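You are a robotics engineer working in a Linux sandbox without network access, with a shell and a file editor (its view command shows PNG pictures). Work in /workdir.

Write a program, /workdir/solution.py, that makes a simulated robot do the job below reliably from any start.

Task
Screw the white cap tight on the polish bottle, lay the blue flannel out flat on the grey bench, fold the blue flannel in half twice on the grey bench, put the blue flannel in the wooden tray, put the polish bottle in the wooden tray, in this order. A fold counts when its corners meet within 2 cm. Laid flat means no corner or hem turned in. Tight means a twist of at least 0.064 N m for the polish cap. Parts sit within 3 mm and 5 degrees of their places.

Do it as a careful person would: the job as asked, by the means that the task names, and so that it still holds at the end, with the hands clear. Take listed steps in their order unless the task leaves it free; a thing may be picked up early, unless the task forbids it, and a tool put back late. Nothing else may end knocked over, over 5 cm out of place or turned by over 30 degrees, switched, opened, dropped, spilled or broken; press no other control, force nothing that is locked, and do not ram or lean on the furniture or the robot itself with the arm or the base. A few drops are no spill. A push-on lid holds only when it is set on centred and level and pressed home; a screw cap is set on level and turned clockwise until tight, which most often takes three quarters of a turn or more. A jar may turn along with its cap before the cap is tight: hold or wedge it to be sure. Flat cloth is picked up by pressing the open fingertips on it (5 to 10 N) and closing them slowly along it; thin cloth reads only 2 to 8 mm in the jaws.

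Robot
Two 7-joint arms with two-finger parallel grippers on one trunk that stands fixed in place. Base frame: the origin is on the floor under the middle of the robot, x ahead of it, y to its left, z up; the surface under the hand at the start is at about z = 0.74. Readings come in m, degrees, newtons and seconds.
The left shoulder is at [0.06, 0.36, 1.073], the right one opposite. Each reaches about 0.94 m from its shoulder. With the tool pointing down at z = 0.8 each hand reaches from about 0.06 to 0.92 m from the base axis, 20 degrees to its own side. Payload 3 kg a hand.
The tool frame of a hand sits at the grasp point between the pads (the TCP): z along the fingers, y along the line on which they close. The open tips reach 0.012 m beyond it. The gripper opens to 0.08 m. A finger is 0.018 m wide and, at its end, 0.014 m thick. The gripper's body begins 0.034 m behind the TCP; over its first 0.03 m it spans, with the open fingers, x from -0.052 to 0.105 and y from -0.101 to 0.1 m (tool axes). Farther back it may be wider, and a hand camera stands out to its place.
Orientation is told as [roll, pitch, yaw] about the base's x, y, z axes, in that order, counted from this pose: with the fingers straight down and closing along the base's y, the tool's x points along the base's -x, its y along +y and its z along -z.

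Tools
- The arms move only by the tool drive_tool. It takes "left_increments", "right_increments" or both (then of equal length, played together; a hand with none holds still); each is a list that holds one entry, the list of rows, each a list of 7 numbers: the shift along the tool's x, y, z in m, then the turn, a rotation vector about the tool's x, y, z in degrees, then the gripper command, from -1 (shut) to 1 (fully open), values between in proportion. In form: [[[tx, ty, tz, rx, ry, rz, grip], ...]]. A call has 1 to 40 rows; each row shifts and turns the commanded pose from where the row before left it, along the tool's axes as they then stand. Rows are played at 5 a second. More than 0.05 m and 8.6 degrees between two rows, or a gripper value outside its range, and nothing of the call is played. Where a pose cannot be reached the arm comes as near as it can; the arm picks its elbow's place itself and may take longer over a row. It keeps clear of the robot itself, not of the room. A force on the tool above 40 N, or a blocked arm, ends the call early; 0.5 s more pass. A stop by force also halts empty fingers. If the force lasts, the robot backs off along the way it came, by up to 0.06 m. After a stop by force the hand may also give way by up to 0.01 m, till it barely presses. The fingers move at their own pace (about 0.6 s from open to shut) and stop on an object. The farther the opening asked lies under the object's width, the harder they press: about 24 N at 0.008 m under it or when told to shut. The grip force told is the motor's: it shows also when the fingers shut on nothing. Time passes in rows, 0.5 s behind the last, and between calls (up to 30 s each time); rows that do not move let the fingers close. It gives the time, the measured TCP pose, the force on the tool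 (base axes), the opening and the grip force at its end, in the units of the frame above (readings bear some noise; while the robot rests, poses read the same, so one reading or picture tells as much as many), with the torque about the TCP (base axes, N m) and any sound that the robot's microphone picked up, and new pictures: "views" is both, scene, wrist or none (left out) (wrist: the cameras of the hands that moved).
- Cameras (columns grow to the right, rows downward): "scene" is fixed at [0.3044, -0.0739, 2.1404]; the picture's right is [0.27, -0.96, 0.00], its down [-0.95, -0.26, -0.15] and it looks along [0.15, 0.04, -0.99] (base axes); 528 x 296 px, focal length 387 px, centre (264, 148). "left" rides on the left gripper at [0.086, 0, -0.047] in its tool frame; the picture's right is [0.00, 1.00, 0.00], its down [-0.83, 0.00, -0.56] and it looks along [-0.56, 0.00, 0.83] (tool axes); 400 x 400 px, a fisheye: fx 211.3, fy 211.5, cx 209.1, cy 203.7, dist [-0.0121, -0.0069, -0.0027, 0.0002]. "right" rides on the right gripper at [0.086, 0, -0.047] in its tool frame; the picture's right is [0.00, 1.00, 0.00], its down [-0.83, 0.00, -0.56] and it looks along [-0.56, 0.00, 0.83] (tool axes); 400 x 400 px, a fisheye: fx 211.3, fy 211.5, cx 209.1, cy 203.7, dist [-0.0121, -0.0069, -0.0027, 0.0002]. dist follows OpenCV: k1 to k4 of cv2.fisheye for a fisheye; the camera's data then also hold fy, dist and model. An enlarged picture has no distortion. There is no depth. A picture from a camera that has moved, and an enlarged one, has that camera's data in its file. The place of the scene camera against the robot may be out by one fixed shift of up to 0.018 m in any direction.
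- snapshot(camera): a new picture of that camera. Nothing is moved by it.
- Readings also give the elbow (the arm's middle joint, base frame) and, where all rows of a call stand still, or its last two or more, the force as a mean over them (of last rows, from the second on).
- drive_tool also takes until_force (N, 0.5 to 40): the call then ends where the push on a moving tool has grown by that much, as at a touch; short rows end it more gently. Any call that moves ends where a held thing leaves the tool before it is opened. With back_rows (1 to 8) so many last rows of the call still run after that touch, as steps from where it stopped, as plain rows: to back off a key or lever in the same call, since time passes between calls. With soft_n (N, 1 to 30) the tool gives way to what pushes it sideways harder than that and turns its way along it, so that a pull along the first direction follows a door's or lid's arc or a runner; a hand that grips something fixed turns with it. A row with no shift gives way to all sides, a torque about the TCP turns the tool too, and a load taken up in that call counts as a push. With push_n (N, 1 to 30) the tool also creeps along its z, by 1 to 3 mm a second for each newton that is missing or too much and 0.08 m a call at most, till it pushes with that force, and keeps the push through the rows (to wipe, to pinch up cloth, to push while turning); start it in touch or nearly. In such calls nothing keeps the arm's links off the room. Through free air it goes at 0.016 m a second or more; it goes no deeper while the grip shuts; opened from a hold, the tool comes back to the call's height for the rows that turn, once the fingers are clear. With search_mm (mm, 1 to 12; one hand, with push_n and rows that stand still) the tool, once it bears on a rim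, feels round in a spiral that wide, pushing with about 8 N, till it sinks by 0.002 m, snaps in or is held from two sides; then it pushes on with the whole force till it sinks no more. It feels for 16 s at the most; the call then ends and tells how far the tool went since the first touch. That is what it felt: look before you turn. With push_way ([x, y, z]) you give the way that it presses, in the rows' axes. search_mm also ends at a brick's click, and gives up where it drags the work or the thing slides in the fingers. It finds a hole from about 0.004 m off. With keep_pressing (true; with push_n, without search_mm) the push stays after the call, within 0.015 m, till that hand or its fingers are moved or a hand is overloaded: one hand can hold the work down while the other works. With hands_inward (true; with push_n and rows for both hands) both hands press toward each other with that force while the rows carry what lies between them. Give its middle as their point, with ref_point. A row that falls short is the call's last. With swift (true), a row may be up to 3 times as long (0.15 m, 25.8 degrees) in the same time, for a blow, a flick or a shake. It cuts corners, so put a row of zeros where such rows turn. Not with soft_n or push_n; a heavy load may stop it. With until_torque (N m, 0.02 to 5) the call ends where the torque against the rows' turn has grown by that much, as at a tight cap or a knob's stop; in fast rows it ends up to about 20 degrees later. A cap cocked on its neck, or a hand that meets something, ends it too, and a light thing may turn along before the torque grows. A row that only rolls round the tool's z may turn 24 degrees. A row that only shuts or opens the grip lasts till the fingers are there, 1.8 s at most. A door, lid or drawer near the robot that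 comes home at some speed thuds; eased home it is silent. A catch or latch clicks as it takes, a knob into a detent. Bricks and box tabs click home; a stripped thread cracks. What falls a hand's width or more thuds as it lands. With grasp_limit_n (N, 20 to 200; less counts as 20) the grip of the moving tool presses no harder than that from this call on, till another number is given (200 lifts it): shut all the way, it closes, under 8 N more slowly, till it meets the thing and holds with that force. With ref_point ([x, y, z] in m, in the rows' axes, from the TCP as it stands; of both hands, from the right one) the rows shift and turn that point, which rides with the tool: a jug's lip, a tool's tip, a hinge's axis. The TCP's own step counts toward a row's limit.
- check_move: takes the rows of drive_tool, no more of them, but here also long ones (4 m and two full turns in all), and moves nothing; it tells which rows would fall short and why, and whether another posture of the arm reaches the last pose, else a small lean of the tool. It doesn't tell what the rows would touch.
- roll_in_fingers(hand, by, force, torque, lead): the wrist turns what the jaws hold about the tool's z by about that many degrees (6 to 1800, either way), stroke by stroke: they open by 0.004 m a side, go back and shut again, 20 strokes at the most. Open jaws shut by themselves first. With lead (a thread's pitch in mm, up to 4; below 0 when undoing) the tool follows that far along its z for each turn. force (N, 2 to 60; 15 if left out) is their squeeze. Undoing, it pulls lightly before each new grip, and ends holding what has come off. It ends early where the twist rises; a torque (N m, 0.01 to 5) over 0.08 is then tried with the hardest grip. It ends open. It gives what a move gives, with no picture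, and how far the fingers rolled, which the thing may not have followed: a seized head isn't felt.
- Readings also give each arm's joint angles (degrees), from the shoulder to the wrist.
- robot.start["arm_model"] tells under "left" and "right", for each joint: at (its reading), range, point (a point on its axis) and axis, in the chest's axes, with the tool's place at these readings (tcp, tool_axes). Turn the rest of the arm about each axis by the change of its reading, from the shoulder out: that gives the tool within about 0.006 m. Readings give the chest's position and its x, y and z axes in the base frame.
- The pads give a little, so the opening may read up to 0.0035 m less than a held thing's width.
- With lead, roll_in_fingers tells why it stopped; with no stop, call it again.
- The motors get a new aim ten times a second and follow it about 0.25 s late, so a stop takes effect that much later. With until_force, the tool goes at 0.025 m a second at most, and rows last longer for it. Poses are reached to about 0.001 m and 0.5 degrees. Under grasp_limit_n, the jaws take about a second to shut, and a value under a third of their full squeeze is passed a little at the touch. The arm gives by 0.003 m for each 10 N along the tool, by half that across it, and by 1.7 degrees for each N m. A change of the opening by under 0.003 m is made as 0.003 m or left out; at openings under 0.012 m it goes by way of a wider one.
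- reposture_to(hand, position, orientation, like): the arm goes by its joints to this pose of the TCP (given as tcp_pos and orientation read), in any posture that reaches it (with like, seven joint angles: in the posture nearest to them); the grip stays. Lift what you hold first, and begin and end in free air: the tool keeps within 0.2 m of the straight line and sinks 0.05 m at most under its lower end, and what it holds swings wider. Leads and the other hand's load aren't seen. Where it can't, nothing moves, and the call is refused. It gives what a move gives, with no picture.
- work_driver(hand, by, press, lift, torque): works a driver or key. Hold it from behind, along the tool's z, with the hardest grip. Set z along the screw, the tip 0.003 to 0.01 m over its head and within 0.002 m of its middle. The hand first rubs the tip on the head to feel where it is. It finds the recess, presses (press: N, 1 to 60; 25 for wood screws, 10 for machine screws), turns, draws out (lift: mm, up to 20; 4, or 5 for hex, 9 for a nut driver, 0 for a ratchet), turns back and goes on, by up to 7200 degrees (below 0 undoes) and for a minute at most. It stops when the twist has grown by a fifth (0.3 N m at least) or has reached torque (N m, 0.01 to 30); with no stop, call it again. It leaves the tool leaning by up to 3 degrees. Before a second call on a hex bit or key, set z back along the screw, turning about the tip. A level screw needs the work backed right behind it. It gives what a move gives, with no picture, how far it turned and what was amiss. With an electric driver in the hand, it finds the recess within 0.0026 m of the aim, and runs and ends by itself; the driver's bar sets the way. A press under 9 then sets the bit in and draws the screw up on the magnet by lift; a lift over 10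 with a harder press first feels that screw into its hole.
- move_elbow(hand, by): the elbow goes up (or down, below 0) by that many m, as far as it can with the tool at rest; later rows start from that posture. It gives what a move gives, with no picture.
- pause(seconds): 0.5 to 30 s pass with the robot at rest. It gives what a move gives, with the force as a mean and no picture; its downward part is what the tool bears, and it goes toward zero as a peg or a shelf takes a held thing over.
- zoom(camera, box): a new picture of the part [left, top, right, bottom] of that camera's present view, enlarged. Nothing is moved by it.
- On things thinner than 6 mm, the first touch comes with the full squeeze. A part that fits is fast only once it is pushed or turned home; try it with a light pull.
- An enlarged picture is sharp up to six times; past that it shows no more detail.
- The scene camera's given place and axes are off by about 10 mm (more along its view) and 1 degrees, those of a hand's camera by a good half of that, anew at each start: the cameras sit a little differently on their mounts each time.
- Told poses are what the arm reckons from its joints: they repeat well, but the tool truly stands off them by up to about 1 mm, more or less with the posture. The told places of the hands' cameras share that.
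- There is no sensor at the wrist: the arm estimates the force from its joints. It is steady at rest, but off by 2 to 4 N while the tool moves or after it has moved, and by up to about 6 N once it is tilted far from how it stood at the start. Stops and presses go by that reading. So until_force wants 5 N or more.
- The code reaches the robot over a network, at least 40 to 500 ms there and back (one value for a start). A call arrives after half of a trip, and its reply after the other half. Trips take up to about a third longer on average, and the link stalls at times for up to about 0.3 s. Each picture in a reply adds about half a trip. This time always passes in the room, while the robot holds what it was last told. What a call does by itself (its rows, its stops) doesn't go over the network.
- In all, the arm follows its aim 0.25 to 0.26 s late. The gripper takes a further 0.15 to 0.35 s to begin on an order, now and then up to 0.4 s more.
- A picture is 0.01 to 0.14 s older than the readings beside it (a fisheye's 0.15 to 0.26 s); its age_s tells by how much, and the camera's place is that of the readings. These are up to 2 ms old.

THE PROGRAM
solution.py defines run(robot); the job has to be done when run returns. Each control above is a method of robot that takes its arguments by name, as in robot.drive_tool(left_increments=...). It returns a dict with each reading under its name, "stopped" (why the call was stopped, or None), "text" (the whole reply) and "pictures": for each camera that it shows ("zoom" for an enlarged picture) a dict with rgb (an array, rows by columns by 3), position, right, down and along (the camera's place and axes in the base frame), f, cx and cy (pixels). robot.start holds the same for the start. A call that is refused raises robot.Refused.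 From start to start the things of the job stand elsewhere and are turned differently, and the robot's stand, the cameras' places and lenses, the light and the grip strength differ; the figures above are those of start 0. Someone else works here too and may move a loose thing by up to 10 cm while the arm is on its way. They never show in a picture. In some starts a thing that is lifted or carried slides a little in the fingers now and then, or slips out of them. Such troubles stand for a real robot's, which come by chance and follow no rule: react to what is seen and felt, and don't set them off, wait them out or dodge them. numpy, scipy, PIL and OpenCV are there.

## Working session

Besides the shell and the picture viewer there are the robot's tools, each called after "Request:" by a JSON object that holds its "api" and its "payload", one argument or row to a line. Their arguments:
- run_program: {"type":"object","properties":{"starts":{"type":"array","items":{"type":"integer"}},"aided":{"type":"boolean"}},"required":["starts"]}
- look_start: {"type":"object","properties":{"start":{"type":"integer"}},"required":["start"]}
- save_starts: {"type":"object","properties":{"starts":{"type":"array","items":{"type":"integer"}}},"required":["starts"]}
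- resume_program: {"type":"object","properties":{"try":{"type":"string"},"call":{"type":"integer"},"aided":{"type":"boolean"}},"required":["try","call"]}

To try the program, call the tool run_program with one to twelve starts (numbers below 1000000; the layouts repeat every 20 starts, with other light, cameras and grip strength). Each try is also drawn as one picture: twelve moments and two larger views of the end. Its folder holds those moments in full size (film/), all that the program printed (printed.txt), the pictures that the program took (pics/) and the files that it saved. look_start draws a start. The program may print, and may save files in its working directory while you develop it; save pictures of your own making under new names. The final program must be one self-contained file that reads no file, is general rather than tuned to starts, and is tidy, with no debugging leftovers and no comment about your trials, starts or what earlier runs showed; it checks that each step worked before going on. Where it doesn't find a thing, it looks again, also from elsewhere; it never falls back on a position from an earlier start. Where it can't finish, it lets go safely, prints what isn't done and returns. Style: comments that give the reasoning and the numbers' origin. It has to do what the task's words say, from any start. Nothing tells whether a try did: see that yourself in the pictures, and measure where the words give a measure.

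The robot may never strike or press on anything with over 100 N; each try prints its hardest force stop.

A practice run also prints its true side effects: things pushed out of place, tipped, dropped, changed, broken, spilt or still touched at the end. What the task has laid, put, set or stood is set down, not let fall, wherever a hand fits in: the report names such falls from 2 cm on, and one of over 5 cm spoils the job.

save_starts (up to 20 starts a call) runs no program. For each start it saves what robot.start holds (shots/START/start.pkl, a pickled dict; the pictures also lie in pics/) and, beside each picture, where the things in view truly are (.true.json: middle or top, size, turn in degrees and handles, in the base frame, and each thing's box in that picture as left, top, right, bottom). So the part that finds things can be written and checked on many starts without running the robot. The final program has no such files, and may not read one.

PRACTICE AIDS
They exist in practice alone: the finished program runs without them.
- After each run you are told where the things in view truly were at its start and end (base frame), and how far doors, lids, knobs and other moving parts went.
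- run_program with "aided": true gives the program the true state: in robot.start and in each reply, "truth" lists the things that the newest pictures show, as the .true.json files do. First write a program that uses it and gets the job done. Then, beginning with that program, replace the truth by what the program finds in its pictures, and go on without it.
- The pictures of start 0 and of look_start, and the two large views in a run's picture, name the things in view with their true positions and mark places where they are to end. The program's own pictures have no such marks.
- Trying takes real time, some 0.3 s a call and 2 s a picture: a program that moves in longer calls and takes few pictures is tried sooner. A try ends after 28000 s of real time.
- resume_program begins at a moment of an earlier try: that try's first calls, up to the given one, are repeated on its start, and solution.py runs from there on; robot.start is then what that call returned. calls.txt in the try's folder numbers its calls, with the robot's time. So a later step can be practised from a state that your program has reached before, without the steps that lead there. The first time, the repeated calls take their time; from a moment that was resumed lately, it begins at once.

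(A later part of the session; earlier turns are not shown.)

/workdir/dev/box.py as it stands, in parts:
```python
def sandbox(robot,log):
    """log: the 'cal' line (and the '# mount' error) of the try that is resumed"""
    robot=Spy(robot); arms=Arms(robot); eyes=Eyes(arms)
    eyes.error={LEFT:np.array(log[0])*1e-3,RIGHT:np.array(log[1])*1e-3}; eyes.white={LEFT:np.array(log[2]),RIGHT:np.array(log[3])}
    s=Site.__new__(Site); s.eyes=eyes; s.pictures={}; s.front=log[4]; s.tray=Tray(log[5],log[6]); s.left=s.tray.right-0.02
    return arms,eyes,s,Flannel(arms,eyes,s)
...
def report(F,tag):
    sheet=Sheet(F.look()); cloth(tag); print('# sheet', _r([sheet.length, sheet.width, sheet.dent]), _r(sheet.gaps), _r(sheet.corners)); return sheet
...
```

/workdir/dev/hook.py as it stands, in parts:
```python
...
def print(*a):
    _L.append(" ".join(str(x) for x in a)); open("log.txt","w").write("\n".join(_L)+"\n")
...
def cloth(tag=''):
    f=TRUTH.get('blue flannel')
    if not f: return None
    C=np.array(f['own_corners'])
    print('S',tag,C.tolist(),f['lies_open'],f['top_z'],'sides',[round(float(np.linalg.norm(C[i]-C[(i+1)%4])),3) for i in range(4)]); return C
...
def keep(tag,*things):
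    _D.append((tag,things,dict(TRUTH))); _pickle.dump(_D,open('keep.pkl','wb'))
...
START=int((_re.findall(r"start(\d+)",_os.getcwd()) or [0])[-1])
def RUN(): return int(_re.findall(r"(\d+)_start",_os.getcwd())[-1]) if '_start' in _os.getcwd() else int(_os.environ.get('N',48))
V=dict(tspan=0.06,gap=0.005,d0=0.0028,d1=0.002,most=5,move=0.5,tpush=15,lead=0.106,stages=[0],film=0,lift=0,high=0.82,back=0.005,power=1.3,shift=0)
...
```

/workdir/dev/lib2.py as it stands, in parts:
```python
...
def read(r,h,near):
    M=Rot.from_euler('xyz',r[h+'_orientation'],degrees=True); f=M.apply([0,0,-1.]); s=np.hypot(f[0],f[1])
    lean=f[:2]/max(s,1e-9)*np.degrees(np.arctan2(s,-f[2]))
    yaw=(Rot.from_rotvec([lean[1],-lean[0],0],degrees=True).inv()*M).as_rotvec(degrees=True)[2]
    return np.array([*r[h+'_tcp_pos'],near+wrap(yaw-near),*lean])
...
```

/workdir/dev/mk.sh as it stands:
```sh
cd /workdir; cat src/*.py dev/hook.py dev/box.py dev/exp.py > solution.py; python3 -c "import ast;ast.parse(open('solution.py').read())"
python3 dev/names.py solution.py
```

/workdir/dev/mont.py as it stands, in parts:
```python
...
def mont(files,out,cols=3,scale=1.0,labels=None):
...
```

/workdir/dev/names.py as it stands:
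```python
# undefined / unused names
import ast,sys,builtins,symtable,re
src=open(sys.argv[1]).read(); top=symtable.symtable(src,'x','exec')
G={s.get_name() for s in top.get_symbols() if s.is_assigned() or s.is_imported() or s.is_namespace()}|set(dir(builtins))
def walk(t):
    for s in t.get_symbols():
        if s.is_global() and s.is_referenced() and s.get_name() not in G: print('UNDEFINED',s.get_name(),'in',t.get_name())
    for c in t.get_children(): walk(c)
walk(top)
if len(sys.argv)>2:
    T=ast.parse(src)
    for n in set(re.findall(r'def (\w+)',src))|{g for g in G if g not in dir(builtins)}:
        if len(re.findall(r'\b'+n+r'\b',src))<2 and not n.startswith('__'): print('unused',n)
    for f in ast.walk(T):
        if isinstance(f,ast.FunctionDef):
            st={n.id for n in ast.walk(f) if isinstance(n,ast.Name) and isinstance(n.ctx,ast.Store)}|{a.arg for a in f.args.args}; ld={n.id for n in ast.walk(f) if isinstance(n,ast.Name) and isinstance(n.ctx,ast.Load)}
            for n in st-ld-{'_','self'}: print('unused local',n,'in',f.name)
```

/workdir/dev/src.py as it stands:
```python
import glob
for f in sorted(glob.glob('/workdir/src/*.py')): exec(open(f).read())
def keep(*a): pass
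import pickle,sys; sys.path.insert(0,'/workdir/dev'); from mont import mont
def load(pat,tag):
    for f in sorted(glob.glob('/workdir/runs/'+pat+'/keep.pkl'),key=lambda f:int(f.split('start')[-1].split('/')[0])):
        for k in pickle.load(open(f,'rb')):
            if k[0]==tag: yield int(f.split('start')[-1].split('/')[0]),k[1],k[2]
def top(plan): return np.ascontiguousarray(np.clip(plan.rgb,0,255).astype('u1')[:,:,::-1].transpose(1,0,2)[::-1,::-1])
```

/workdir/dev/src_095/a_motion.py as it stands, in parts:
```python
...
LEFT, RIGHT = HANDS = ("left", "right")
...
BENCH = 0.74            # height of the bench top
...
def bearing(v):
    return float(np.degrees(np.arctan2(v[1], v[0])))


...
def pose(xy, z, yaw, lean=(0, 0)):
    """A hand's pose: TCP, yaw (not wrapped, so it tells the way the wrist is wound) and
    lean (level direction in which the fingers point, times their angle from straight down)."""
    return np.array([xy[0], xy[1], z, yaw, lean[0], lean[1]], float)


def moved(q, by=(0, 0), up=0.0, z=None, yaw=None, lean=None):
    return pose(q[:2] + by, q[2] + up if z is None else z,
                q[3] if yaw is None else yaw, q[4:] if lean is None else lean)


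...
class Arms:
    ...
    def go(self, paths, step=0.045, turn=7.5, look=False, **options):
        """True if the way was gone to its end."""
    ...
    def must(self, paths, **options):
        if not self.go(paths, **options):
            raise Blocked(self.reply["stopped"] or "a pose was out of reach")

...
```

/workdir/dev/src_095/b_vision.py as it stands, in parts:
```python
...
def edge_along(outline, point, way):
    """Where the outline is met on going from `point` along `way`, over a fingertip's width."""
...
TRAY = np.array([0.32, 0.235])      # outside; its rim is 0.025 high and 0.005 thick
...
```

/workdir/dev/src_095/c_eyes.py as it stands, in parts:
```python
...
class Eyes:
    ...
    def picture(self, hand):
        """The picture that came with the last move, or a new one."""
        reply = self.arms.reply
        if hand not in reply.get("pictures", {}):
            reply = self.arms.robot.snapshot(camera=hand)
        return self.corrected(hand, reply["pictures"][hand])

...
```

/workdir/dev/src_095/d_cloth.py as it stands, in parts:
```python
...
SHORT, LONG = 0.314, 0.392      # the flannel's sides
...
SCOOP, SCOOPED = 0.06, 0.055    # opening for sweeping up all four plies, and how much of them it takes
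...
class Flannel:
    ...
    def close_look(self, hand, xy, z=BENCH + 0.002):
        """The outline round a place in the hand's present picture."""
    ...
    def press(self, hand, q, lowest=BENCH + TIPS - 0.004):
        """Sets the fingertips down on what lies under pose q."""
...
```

```bash
cd /workdir; cat > dev/exp.py <<'E'
VAR={97:dict(span=0.06,move=0.3),98:dict(span=0.046,move=0.5),99:dict(span=0.06,move=0.5,along=0.03)}
ARC=dict(flat=((0.2,0.82),(0.14,0.82),(0.08,0.82),(0.04,0.82),(0.015,0.82),(0.006,0.805)),
         arc=((0.17, 0.865), (0.10, 0.86), (0.04, 0.83), (0.01, 0.80)))
def scoop(self, hand, edge, out, yaw):
    arms = self.arms
    def at(opening, z):
        rise = 0.002 + 0.0008 * opening / SCOOP
        tilt = min(5, np.degrees(np.arcsin(rise / (opening + 0.014))))
        return pose(edge + (SCOOP/2 - SCOOPED - V['move']*(SCOOP-opening)) * out, z, yaw, -tilt * out)
    def sweep(last, push):
        openings = np.linspace(arms.width[hand], last, 2 + int(abs(arms.width[hand] - last) / 0.004))
        return arms.go({hand: [None] * 2 + [(at(w, arms.pose[hand][2]), w) for w in openings] + [None] * 2}, push_n=push)
    arms.must({hand: [(moved(arms.pose[hand], z=max(arms.pose[hand][2], 0.93)), SCOOP), at(SCOOP, 0.93), at(SCOOP, 0.82)]}, turn=8.4, look=True)
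    edge = edge_along(self.close_look(hand, edge, BENCH + 0.005), edge - 0.04 * out, out)
    self.press(hand, at(SCOOP, 0.77))
    any(sweep(0, V['tpush']) for _ in range(3))
    cloth('scoop')
def trial(self,sheet,along):
    arms, tray = self.arms, self.site.tray
    edge = edge_along(sheet.outline, sheet.middle+V['shift']*sheet.ahead, sheet.left)
    end = pose(tray.at(along+V['shift'], LONG / 4 + 0.006 - SCOOPED), 0.776, bearing(tray.along))
    hand = RIGHT
    scoop(self,hand, edge, sheet.left, bearing(sheet.ahead))
    arc = [moved(end, -(short-(SCOOPED-0.055)*(short>0.05)) * tray.across, z=z) for short, z in ARC[V.get('arc','flat')]]
    stages=[[moved(arms.pose[hand], 0.01 * sheet.left, z=0.82,lean=(0,0)),arc[0]],arc[1:]+[end]]
    for st in stages:
        arms.must({hand:st},step=0.015,look=True); cloth('way'); keep('film',self.eyes.picture(hand))
def run(robot):
    global SCOOP,SCOOPED
    arms,eyes,site,F=sandbox(robot,globals().get('L%d'%START,L1027)); n=RUN()
    tray=site.tray; along=SHORT/4+0.025-TRAY[0]/2
    F.middle,F.radius=tray.at(along,-TRAY[1]/2-0.05-LONG/4),0.15
    V.update(VAR[n]); print('# variant',VAR[n]); SCOOP=V['span']; SCOOPED=SCOOP-0.005
    try:
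        sheet=report(F,'slid')
        trial(F,sheet,along+V.get('along',0))
    except Failed as e: print('FAILED',e)
L1027=([-3.8,0.7,8.4,-0.9,1.5,0.3],[-6.1,-0.7,9.6,-5.7,-2.8,2.5],[0.0046,-0.0122],[-0.0238,-0.0033],0.309,(0.715,0.011),10.72)
E
sh dev/mk.sh
```

```text
(no output)
```

Request:
{"api": "resume_program", "payload": {
  "try": "087_start1027",
  "call": 171,
  "aided": true
}}

```text
start 1027: the program ran to its end; ended at 424 s after 8 calls; force stops 0; side effects: care flannel is still touched; picture: runs/097_start1027/film.png
truly, at the start (base frame, m): polish bottle middle [0.481, -0.01, 0.792], turned -101.0 degrees; polish cap middle [0.36, 0.113, 0.748], turned 0.0 degrees; blue flannel middle [0.601, -0.403, 0.761], its own corners [[0.482, -0.393, 0.741], [0.585, -0.449, 0.741], [0.736, -0.438, 0.741], [0.574, -0.265, 0.741]], 28% lying open; grey bench top [0.745, 0.118, 0.74], turned -90.0 degrees; care tray top [0.717, 0.012, 0.745], turned -79.0 degrees; wooden tray middle [0.717, 0.012, 0.752], turned -79.0 degrees; black power plug middle [0.513, 0.188, 0.745], turned -170.0 degrees; white power plug middle [0.463, 0.181, 0.745], turned -168.0 degrees; black power lead middle [0.513, 0.34, 0.742]; white power lead middle [0.463, 0.29, 0.742]; orange patch plug middle [0.413, 0.222, 0.746], turned -160.0 degrees; wiring chart middle [0.884, 0.485, 0.948], turned -90.0 degrees; pedalboard middle [0.656, 0.485, 0.78], turned -90.0 degrees; orange patch lead middle [0.413, 0.325, 0.743]
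truly, at the end (base frame, m): polish bottle middle [0.426, 0.065, 0.792], turned -49.0 degrees; polish cap middle [0.426, 0.065, 0.84], turned -147.0 degrees; blue flannel middle [0.664, -0.008, 0.754], its own corners [[0.614, -0.114, 0.748], [0.613, -0.108, 0.757], [0.612, -0.105, 0.762], [0.62, -0.113, 0.746]], 22% lying open; grey bench top [0.745, 0.118, 0.74], turned -90.0 degrees; care tray top [0.717, 0.012, 0.745], turned -79.0 degrees; wooden tray middle [0.717, 0.012, 0.752], turned -79.0 degrees; black power plug middle [0.513, 0.188, 0.745], turned -170.0 degrees; white power plug middle [0.463, 0.181, 0.745], turned -168.0 degrees; blue patch plug middle [0.363, 0.665, 0.746], turned -162.0 degrees; orange patch lead middle [0.413, 0.645, 0.743]; orange patch plug middle [0.413, 0.542, 0.746], turned -160.0 degrees; black power lead middle [0.463, 0.63, 0.742]; orange patch plug middle [0.413, 0.748, 0.746], turned -160.0 degrees; blue patch lead middle [0.363, 0.485, 0.743]; white power plug middle [0.513, 0.571, 0.745], turned -168.0 degrees; orange patch plug middle [0.413, 0.222, 0.746], turned -160.0 degrees
```

Request:
{"api": "resume_program", "payload": {
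  "try": "087_start1027",
  "call": 171,
  "aided": true
}}

```text
start 1027: the program ran to its end; ended at 423 s after 8 calls; force stops 0; side effects: care flannel is still touched; picture: runs/098_start1027/film.png
truly, at the start (base frame, m): polish bottle middle [0.481, -0.01, 0.792], turned -101.0 degrees; polish cap middle [0.36, 0.113, 0.748], turned 0.0 degrees; blue flannel middle [0.601, -0.403, 0.761], its own corners [[0.482, -0.393, 0.741], [0.585, -0.449, 0.741], [0.736, -0.438, 0.741], [0.574, -0.265, 0.741]], 28% lying open; grey bench top [0.745, 0.118, 0.74], turned -90.0 degrees; care tray top [0.717, 0.012, 0.745], turned -79.0 degrees; wooden tray middle [0.717, 0.012, 0.752], turned -79.0 degrees; black power plug middle [0.513, 0.188, 0.745], turned -170.0 degrees; white power plug middle [0.463, 0.181, 0.745], turned -168.0 degrees; black power lead middle [0.513, 0.34, 0.742]; white power lead middle [0.463, 0.29, 0.742]; orange patch plug middle [0.413, 0.222, 0.746], turned -160.0 degrees; wiring chart middle [0.884, 0.485, 0.948], turned -90.0 degrees; pedalboard middle [0.656, 0.485, 0.78], turned -90.0 degrees; orange patch lead middle [0.413, 0.325, 0.743]
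truly, at the end (base frame, m): polish bottle middle [0.426, 0.065, 0.792], turned -49.0 degrees; polish cap middle [0.426, 0.065, 0.84], turned -147.0 degrees; blue flannel middle [0.658, -0.005, 0.753], its own corners [[0.598, -0.107, 0.748], [0.598, -0.105, 0.757], [0.602, -0.105, 0.761], [0.603, -0.105, 0.746]], 23% lying open; grey bench top [0.745, 0.118, 0.74], turned -90.0 degrees; care tray top [0.717, 0.012, 0.745], turned -79.0 degrees; wooden tray middle [0.717, 0.012, 0.752], turned -79.0 degrees; black power plug middle [0.513, 0.188, 0.745], turned -170.0 degrees; white power plug middle [0.463, 0.181, 0.745], turned -168.0 degrees; blue patch plug middle [0.363, 0.665, 0.746], turned -162.0 degrees; orange patch lead middle [0.413, 0.645, 0.743]; orange patch plug middle [0.413, 0.542, 0.746], turned -160.0 degrees; black power lead middle [0.463, 0.63, 0.742]; orange patch plug middle [0.413, 0.748, 0.746], turned -160.0 degrees; blue patch lead middle [0.363, 0.485, 0.743]; orange patch plug middle [0.413, 0.222, 0.746], turned -160.0 degrees; white power lead middle [0.463, 0.29, 0.742]
```

Request:
{"api": "resume_program", "payload": {
  "try": "087_start1027",
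  "call": 171,
  "aided": true
}}

```text
start 1027: the program ran to its end; ended at 424 s after 8 calls; force stops 0; side effects: care flannel is still touched; picture: runs/099_start1027/film.png
truly, at the start (base frame, m): polish bottle middle [0.481, -0.01, 0.792], turned -101.0 degrees; polish cap middle [0.36, 0.113, 0.748], turned 0.0 degrees; blue flannel middle [0.601, -0.403, 0.761], its own corners [[0.482, -0.393, 0.741], [0.585, -0.449, 0.741], [0.736, -0.438, 0.741], [0.574, -0.265, 0.741]], 28% lying open; grey bench top [0.745, 0.118, 0.74], turned -90.0 degrees; care tray top [0.717, 0.012, 0.745], turned -79.0 degrees; wooden tray middle [0.717, 0.012, 0.752], turned -79.0 degrees; black power plug middle [0.513, 0.188, 0.745], turned -170.0 degrees; white power plug middle [0.463, 0.181, 0.745], turned -168.0 degrees; black power lead middle [0.513, 0.34, 0.742]; white power lead middle [0.463, 0.29, 0.742]; orange patch plug middle [0.413, 0.222, 0.746], turned -160.0 degrees; wiring chart middle [0.884, 0.485, 0.948], turned -90.0 degrees; pedalboard middle [0.656, 0.485, 0.78], turned -90.0 degrees; orange patch lead middle [0.413, 0.325, 0.743]
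truly, at the end (base frame, m): polish bottle middle [0.426, 0.065, 0.792], turned -49.0 degrees; polish cap middle [0.426, 0.065, 0.84], turned -147.0 degrees; blue flannel middle [0.696, -0.001, 0.755], its own corners [[0.648, -0.106, 0.748], [0.648, -0.102, 0.757], [0.645, -0.099, 0.761], [0.655, -0.106, 0.746]], 22% lying open; grey bench top [0.745, 0.118, 0.74], turned -90.0 degrees; care tray top [0.717, 0.012, 0.745], turned -79.0 degrees; wooden tray middle [0.717, 0.012, 0.752], turned -79.0 degrees; black power plug middle [0.513, 0.188, 0.745], turned -170.0 degrees; white power plug middle [0.463, 0.181, 0.745], turned -168.0 degrees; blue patch plug middle [0.363, 0.665, 0.746], turned -162.0 degrees; orange patch lead middle [0.413, 0.645, 0.743]; orange patch plug middle [0.413, 0.542, 0.746], turned -160.0 degrees; black power lead middle [0.463, 0.63, 0.742]; orange patch plug middle [0.413, 0.748, 0.746], turned -160.0 degrees; blue patch lead middle [0.363, 0.485, 0.743]; white power plug middle [0.513, 0.571, 0.745], turned -168.0 degrees; white power lead middle [0.513, 0.68, 0.742]
```

```bash
cd /workdir; python3 dev/st.py "09[789]*" 'slid|scoop|way|down|hang' 'outside|variant' | cut -c1-170; python3 - <<'E'
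exec(open('/workdir/dev/src.py').read())
ims=[];L=[]
for pat in ('097*','098*','099*'):
  for s,(p,),T in load(pat,'film'):
    im=cv2.resize(np.clip(p['rgb'][:,:,::-1]*1.3,0,255).astype('u1'),(480,480),interpolation=cv2.INTER_CUBIC); ims.append(im); L.append(pat)
mont(ims[::2]+ims[1::2],'/workdir/dev/m.png',3,1,L[::2]+L[1::2])
E
```

```text
== 099_start1027
  # variant {'span': 0.06, 'move': 0.5, 'along': 0.03}
 slid    0.26 top18 z3,11,15,1 (-3,-5) (-4,-3) (0,-3) at (650,-366) MAX 14 w79.4
 scoop   0.22 top35 z3,11,15,1 (-3,-5) (-3,-4) (0,-3) at (655,-369) MAX 14 w7.8
 way     0.19 top89 z3,11,15,1 (-3,-4) (-3,-3) (0,-2) at (665,-278) MAX 14 w6.5
 way     0.22 top54 z8,17,21,6 (-7,0) (-7,4) (-10,7) at (655,-106) MAX 19 w6.5
== 097_start1027
  # variant {'span': 0.06, 'move': 0.3}
 slid    0.26 top18 z3,11,15,1 (-3,-5) (-4,-3) (0,-3) at (650,-366) MAX 14 w79.4
 scoop   0.23 top28 z3,11,15,1 (-3,-4) (-4,-3) (-3,2) at (649,-358) MAX 14 w8.9
 way     0.2 top87 z3,11,15,1 (-3,-5) (-3,-2) (-3,2) at (644,-290) MAX 14 w5.7
 way     0.22 top50 z8,17,22,6 (-6,-1) (-7,5) (-8,8) at (620,-113) MAX 19 w5.7
== 098_start1027
  # variant {'span': 0.046, 'move': 0.5}
 slid    0.26 top18 z3,11,15,1 (-3,-5) (-4,-3) (0,-3) at (650,-366) MAX 14 w79.4
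 scoop   0.23 top27 z3,11,15,1 (-3,-5) (-4,-4) (0,-3) at (651,-371) MAX 14 w8.9
 way     0.21 top79 z3,11,15,1 (-3,-5) (-4,-3) (0,-3) at (637,-300) MAX 14 w8.6
 way     0.23 top45 z8,17,21,6 (-5,-2) (-5,0) (-1,0) at (603,-105) MAX 15 w8.6
```

View /workdir/dev/m.png

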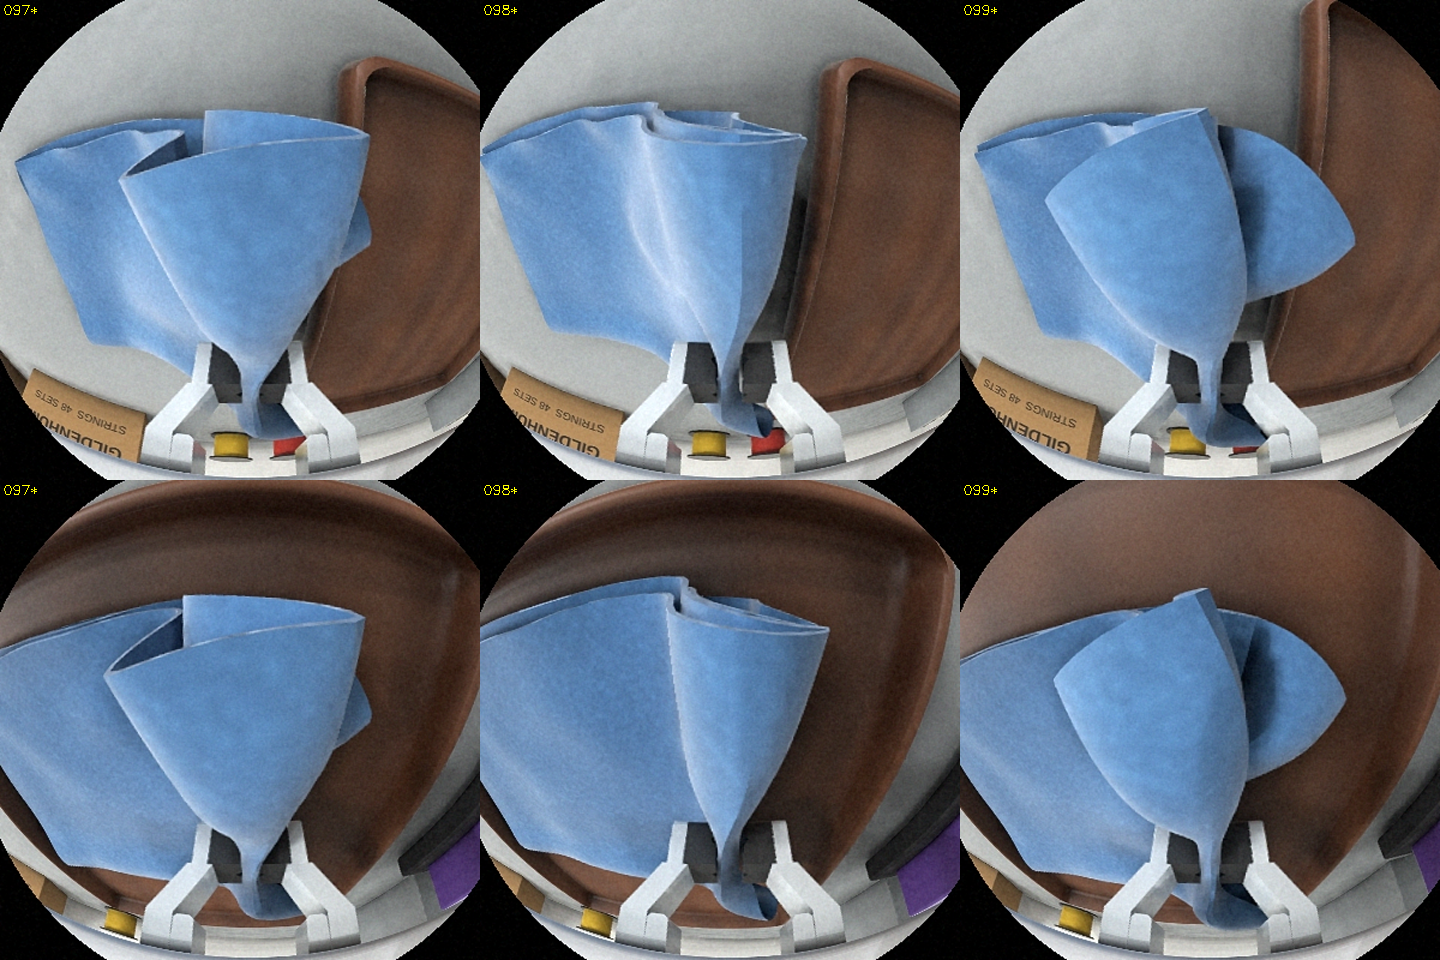

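```bash
cd /workdir; ls; wc -l src/*.py; cat src/a_motion.py
```

```text
dev
pics
runs
shots
solution.py
src
start0
  235 src/a_motion.py
  405 src/b_vision.py
  100 src/c_eyes.py
  650 src/d_cloth.py
  342 src/e_bottle.py
   29 src/f_job.py
 1761 total
from contextlib import suppress

import cv2
import numpy as np
from scipy.ndimage import gaussian_filter1d
from scipy.optimize import least_squares
from scipy.spatial.transform import Rotation

LEFT, RIGHT = HANDS = ("left", "right")
SIDE = {LEFT: 1, RIGHT: -1}
OTHER = {LEFT: RIGHT, RIGHT: LEFT}
SHOULDER = {h: np.array([0.06, 0.36 * SIDE[h], 1.073]) for h in HANDS}
BENCH = 0.74            # height of the bench top
TIPS = 0.012            # the fingertips reach this far beyond the TCP
CLEAR = 0.88            # TCP height at which the tips pass over all loose things
PARK = {LEFT: (0.36, 0.62), RIGHT: (0.38, -0.68)}       # where a hand is out of the other's way


class Failed(Exception):
    """A step could not be done; the text says which."""


class Blocked(Failed):
    """A move ended early."""


# ---------------------------------------------------------------- geometry

def unit(v):
    return np.asarray(v, float) / np.linalg.norm(v)


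def bearing(v):
    return float(np.degrees(np.arctan2(v[1], v[0])))


def heading(angle):
    return np.array([np.cos(np.radians(angle)), np.sin(np.radians(angle))])


def leftward(v):
    return np.array([-v[1], v[0]])


def wrap(angle):
    return (angle + 180) % 360 - 180


def unwrapped(angle, near):
    return near + wrap(angle - near)


def pose(xy, z, yaw, lean=(0, 0)):
    """A hand's pose: TCP, yaw (not wrapped, so it tells the way the wrist is wound) and
    lean (level direction in which the fingers point, times their angle from straight down)."""
    return np.array([xy[0], xy[1], z, yaw, lean[0], lean[1]], float)


def moved(q, by=(0, 0), up=0.0, z=None, yaw=None, lean=None):
    return pose(q[:2] + by, q[2] + up if z is None else z,
                q[3] if yaw is None else yaw, q[4:] if lean is None else lean)


def tool_axes(q):
    turn = (Rotation.from_rotvec([q[5], -q[4], 0], degrees=True)
            * Rotation.from_euler("z", q[3], degrees=True))
    return turn.as_matrix() @ np.diag([-1.0, 1.0, -1.0])


def outward(hand, xy):
    return unit(np.asarray(xy)[:2] - SHOULDER[hand][:2])


def within_wrist(hand, xy, yaw, margin=12):
    """The nearest yaw that the last joint allows. It turns from -209 to 119 degrees, counted
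    from the arm's direction."""
    middle = bearing(outward(hand, xy)) - 45 * SIDE[hand]
    return min(max(yaw, middle - 164 + margin), middle + 164 - margin)


def yaw_fits(hand, xy, yaw, margin=12):
    return within_wrist(hand, xy, yaw, margin) == yaw


def stretch(hand, q):
    """From the shoulder to the wrist's middle, which by the arm model lies 0.21 m behind
    the TCP and 0.088 m beside the tool's axis."""
    axis = tool_axes(q)[:, 2]
    arm = q[:3] - 0.21 * axis - SHOULDER[hand]
    along = arm @ axis
    return np.hypot(along, np.linalg.norm(arm - along * axis) - 0.088)


def in_reach(hand, q, spare=0.008):
    """The elbow's range lets the wrist be 0.213 to 0.719 m from the shoulder."""
    return 0.213 + 2 * spare <= stretch(hand, q) <= 0.719 - spare


def reaching(hand, q, most=45, way=None):
    """The pose, leaned just so far that the arm reaches it; None if `most` degrees won't do."""
    if way is None:
        way = outward(hand, q) * (1 if stretch(hand, q) > 0.4 else -1)
    for angle in range(most + 1):
        leaned = moved(q, lean=q[4:] + angle * way)
        if in_reach(hand, leaned):
            return leaned
    return None


def kept_over(q, height):
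    """The pose, raised so far that the gripper's body and camera stay above this height."""
    corners = np.array([[x, y, z] for x, side, z in ((-0.052, 0.03, -0.034), (-0.032, 0.1, -0.034),
                                                     (0.032, 0.1, -0.034), (0.11, 0.02, -0.04))
                        for y in (-side, side)])
    return moved(q, z=max(q[2], height - (corners @ tool_axes(q)[2]).min()))


def handier(*places):
    """The hand with the most reach to spare at these places on the bench."""
    return max(HANDS, key=lambda h: min(0.253 - abs(stretch(h, pose(xy, 0.8, 0)) - 0.466) for xy in places))


# ---------------------------------------------------------------- motion

class Arms:
    """Drives the hands through way points: a pose, (pose, opening) or (None, opening).
    A pose that is too far or too near for the arm is leaned into its reach."""

    def __init__(self, robot):
        self.robot = robot
        self.pose, self.width, self.joints = {}, {}, {}
        self.note(robot.start)
        self.opening = {h: 0.0 if robot.start[h + "_grasp_force"] > 3 else min(0.08, self.width[h])
                        for h in HANDS}

    def note(self, reply):
        self.reply = reply
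        for hand in HANDS:
            if hand + "_tcp_pos" not in reply:
                continue
            tcp = np.array(reply[hand + "_tcp_pos"])
            turn = Rotation.from_euler("xyz", reply[hand + "_orientation"], degrees=True)
            fingers = turn.apply([0, 0, -1.0])
            level = max(np.hypot(*fingers[:2]), 1e-9)
            lean = fingers[:2] / level * np.degrees(np.arctan2(level, -fingers[2]))
            upright = Rotation.from_rotvec([lean[1], -lean[0], 0], degrees=True).inv() * turn
            self.joints[hand] = reply[hand + "_joint angles"]
            wound = bearing(outward(hand, tcp)) + SIDE[hand] * self.joints[hand][6]
            yaw = unwrapped(upright.as_rotvec(degrees=True)[2], wound)
            self.pose[hand] = pose(tcp, tcp[2], yaw, lean)
            self.width[hand] = reply[hand + "_width"]
        return reply

    def rows(self, paths, step, turn):
        here = {h: self.pose[h] for h in paths}
        opening = dict(self.opening)
        rows = {h: [] for h in paths}
        for k in range(max(map(len, paths.values()))):
            way = {}
            for hand, path in paths.items():
                point = path[min(k, len(path) - 1)]
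                goal, width = point if isinstance(point, tuple) else (point, None)
                leaned = None if goal is None else reaching(hand, goal)
                way[hand] = np.zeros(6) if goal is None else (goal if leaned is None else leaned) - here[hand]
                opening[hand] = opening[hand] if width is None else width
            count = int(np.ceil(max(1, *(max(np.linalg.norm(w[:3]) / step, np.linalg.norm(w[3:]) / turn)
                                         for w in way.values()))))
            for hand in paths:
                for _ in range(count):
                    axes = tool_axes(here[hand])
                    here[hand] = here[hand] + way[hand] / count
                    spin = Rotation.from_matrix(axes.T @ tool_axes(here[hand])).as_rotvec(degrees=True)
                    shift = axes.T @ way[hand][:3] / count
                    rows[hand].append([float(v) for v in (*shift, *spin, opening[hand] / 0.04 - 1)])
        return rows

    def can(self, paths):
        """Whether the arms reach the whole way without meeting each other or the trunk."""
        rows = self.rows(paths, 0.1, 20)
        reply = self.robot.check_move(**{h + "_increments": [r[:40]] for h, r in rows.items()})
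        return "short" not in reply["text"]

    def go(self, paths, step=0.045, turn=7.5, look=False, **options):
        """True if the way was gone to its end."""
        rows = self.rows(paths, step, turn)
        if look:
            # still rows let the arm settle, as the picture is up to 0.26 s older than the readings
            rows = {h: r + [[0.0] * 6 + r[-1][6:]] * 3 for h, r in rows.items()}
        count = len(next(iter(rows.values())))
        for first in range(0, count, 40):
            part = {h + "_increments": [r[first:first + 40]] for h, r in rows.items()}
            if look and first + 40 >= count:
                part["views"] = "wrist"
            try:
                reply = self.note(self.robot.drive_tool(**part, **options))
            except self.robot.Refused as refusal:
                raise Blocked(f"a move was refused: {refusal}")
            for hand in paths:
                self.opening[hand] = (rows[hand][first:first + 40][-1][6] + 1) * 0.04
            if reply["stopped"] or "out of reach" in reply["text"]:
                return False
        return True

    def must(self, paths, **options):
        if not self.go(paths, **options):
            raise Blocked(self.reply["stopped"] or "a pose was out of reach")

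    def unwind(self, hand):
        """The arm can wind joint 1 up against joint 3 till it loses reach; this takes that back."""
        here, joints = self.pose[hand], self.joints[hand]
        if abs(joints[2]) > 55 and here[2] > CLEAR + 0.04:        # on its way the tool may sink 0.05 m
            turn = Rotation.from_matrix(tool_axes(here) @ np.diag([-1.0, 1.0, -1.0]))
            like = [-SIDE[hand] * bearing(outward(hand, here)), 0, 0, joints[3], 0, 70, joints[6]]
            with suppress(self.robot.Refused):
                self.note(self.robot.reposture_to(hand=hand, position=here[:3].tolist(), like=like,
                                                  orientation=turn.as_euler("xyz", degrees=True).tolist()))

    def part(self):
        """Arms that have come too close to each other may only move apart."""
        away = unit((self.pose[LEFT] - self.pose[RIGHT])[:2])
        for way in (away, np.array([0, 1.0])):
            self.go({h: [moved(self.pose[h], 0.025 * SIDE[h] * way, up=0.01)] for h in HANDS}, step=0.012)

    def park(self, hand):
        for _ in range(4):
            here = self.pose[hand]
            if np.linalg.norm(here[:2] - PARK[hand]) < 0.02:
                return
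            yaw = here[3] if yaw_fits(hand, PARK[hand], here[3], 25) else 0
            up = moved(here, (0, 0.02 * SIDE[hand]), z=max(here[2], CLEAR + 0.05))
            if self.go({hand: [up, pose(PARK[hand], 1.0, yaw)]}, turn=8.4):
                self.unwind(hand)
                return
            self.part()
        raise Blocked("an arm cannot get out of the way")
```

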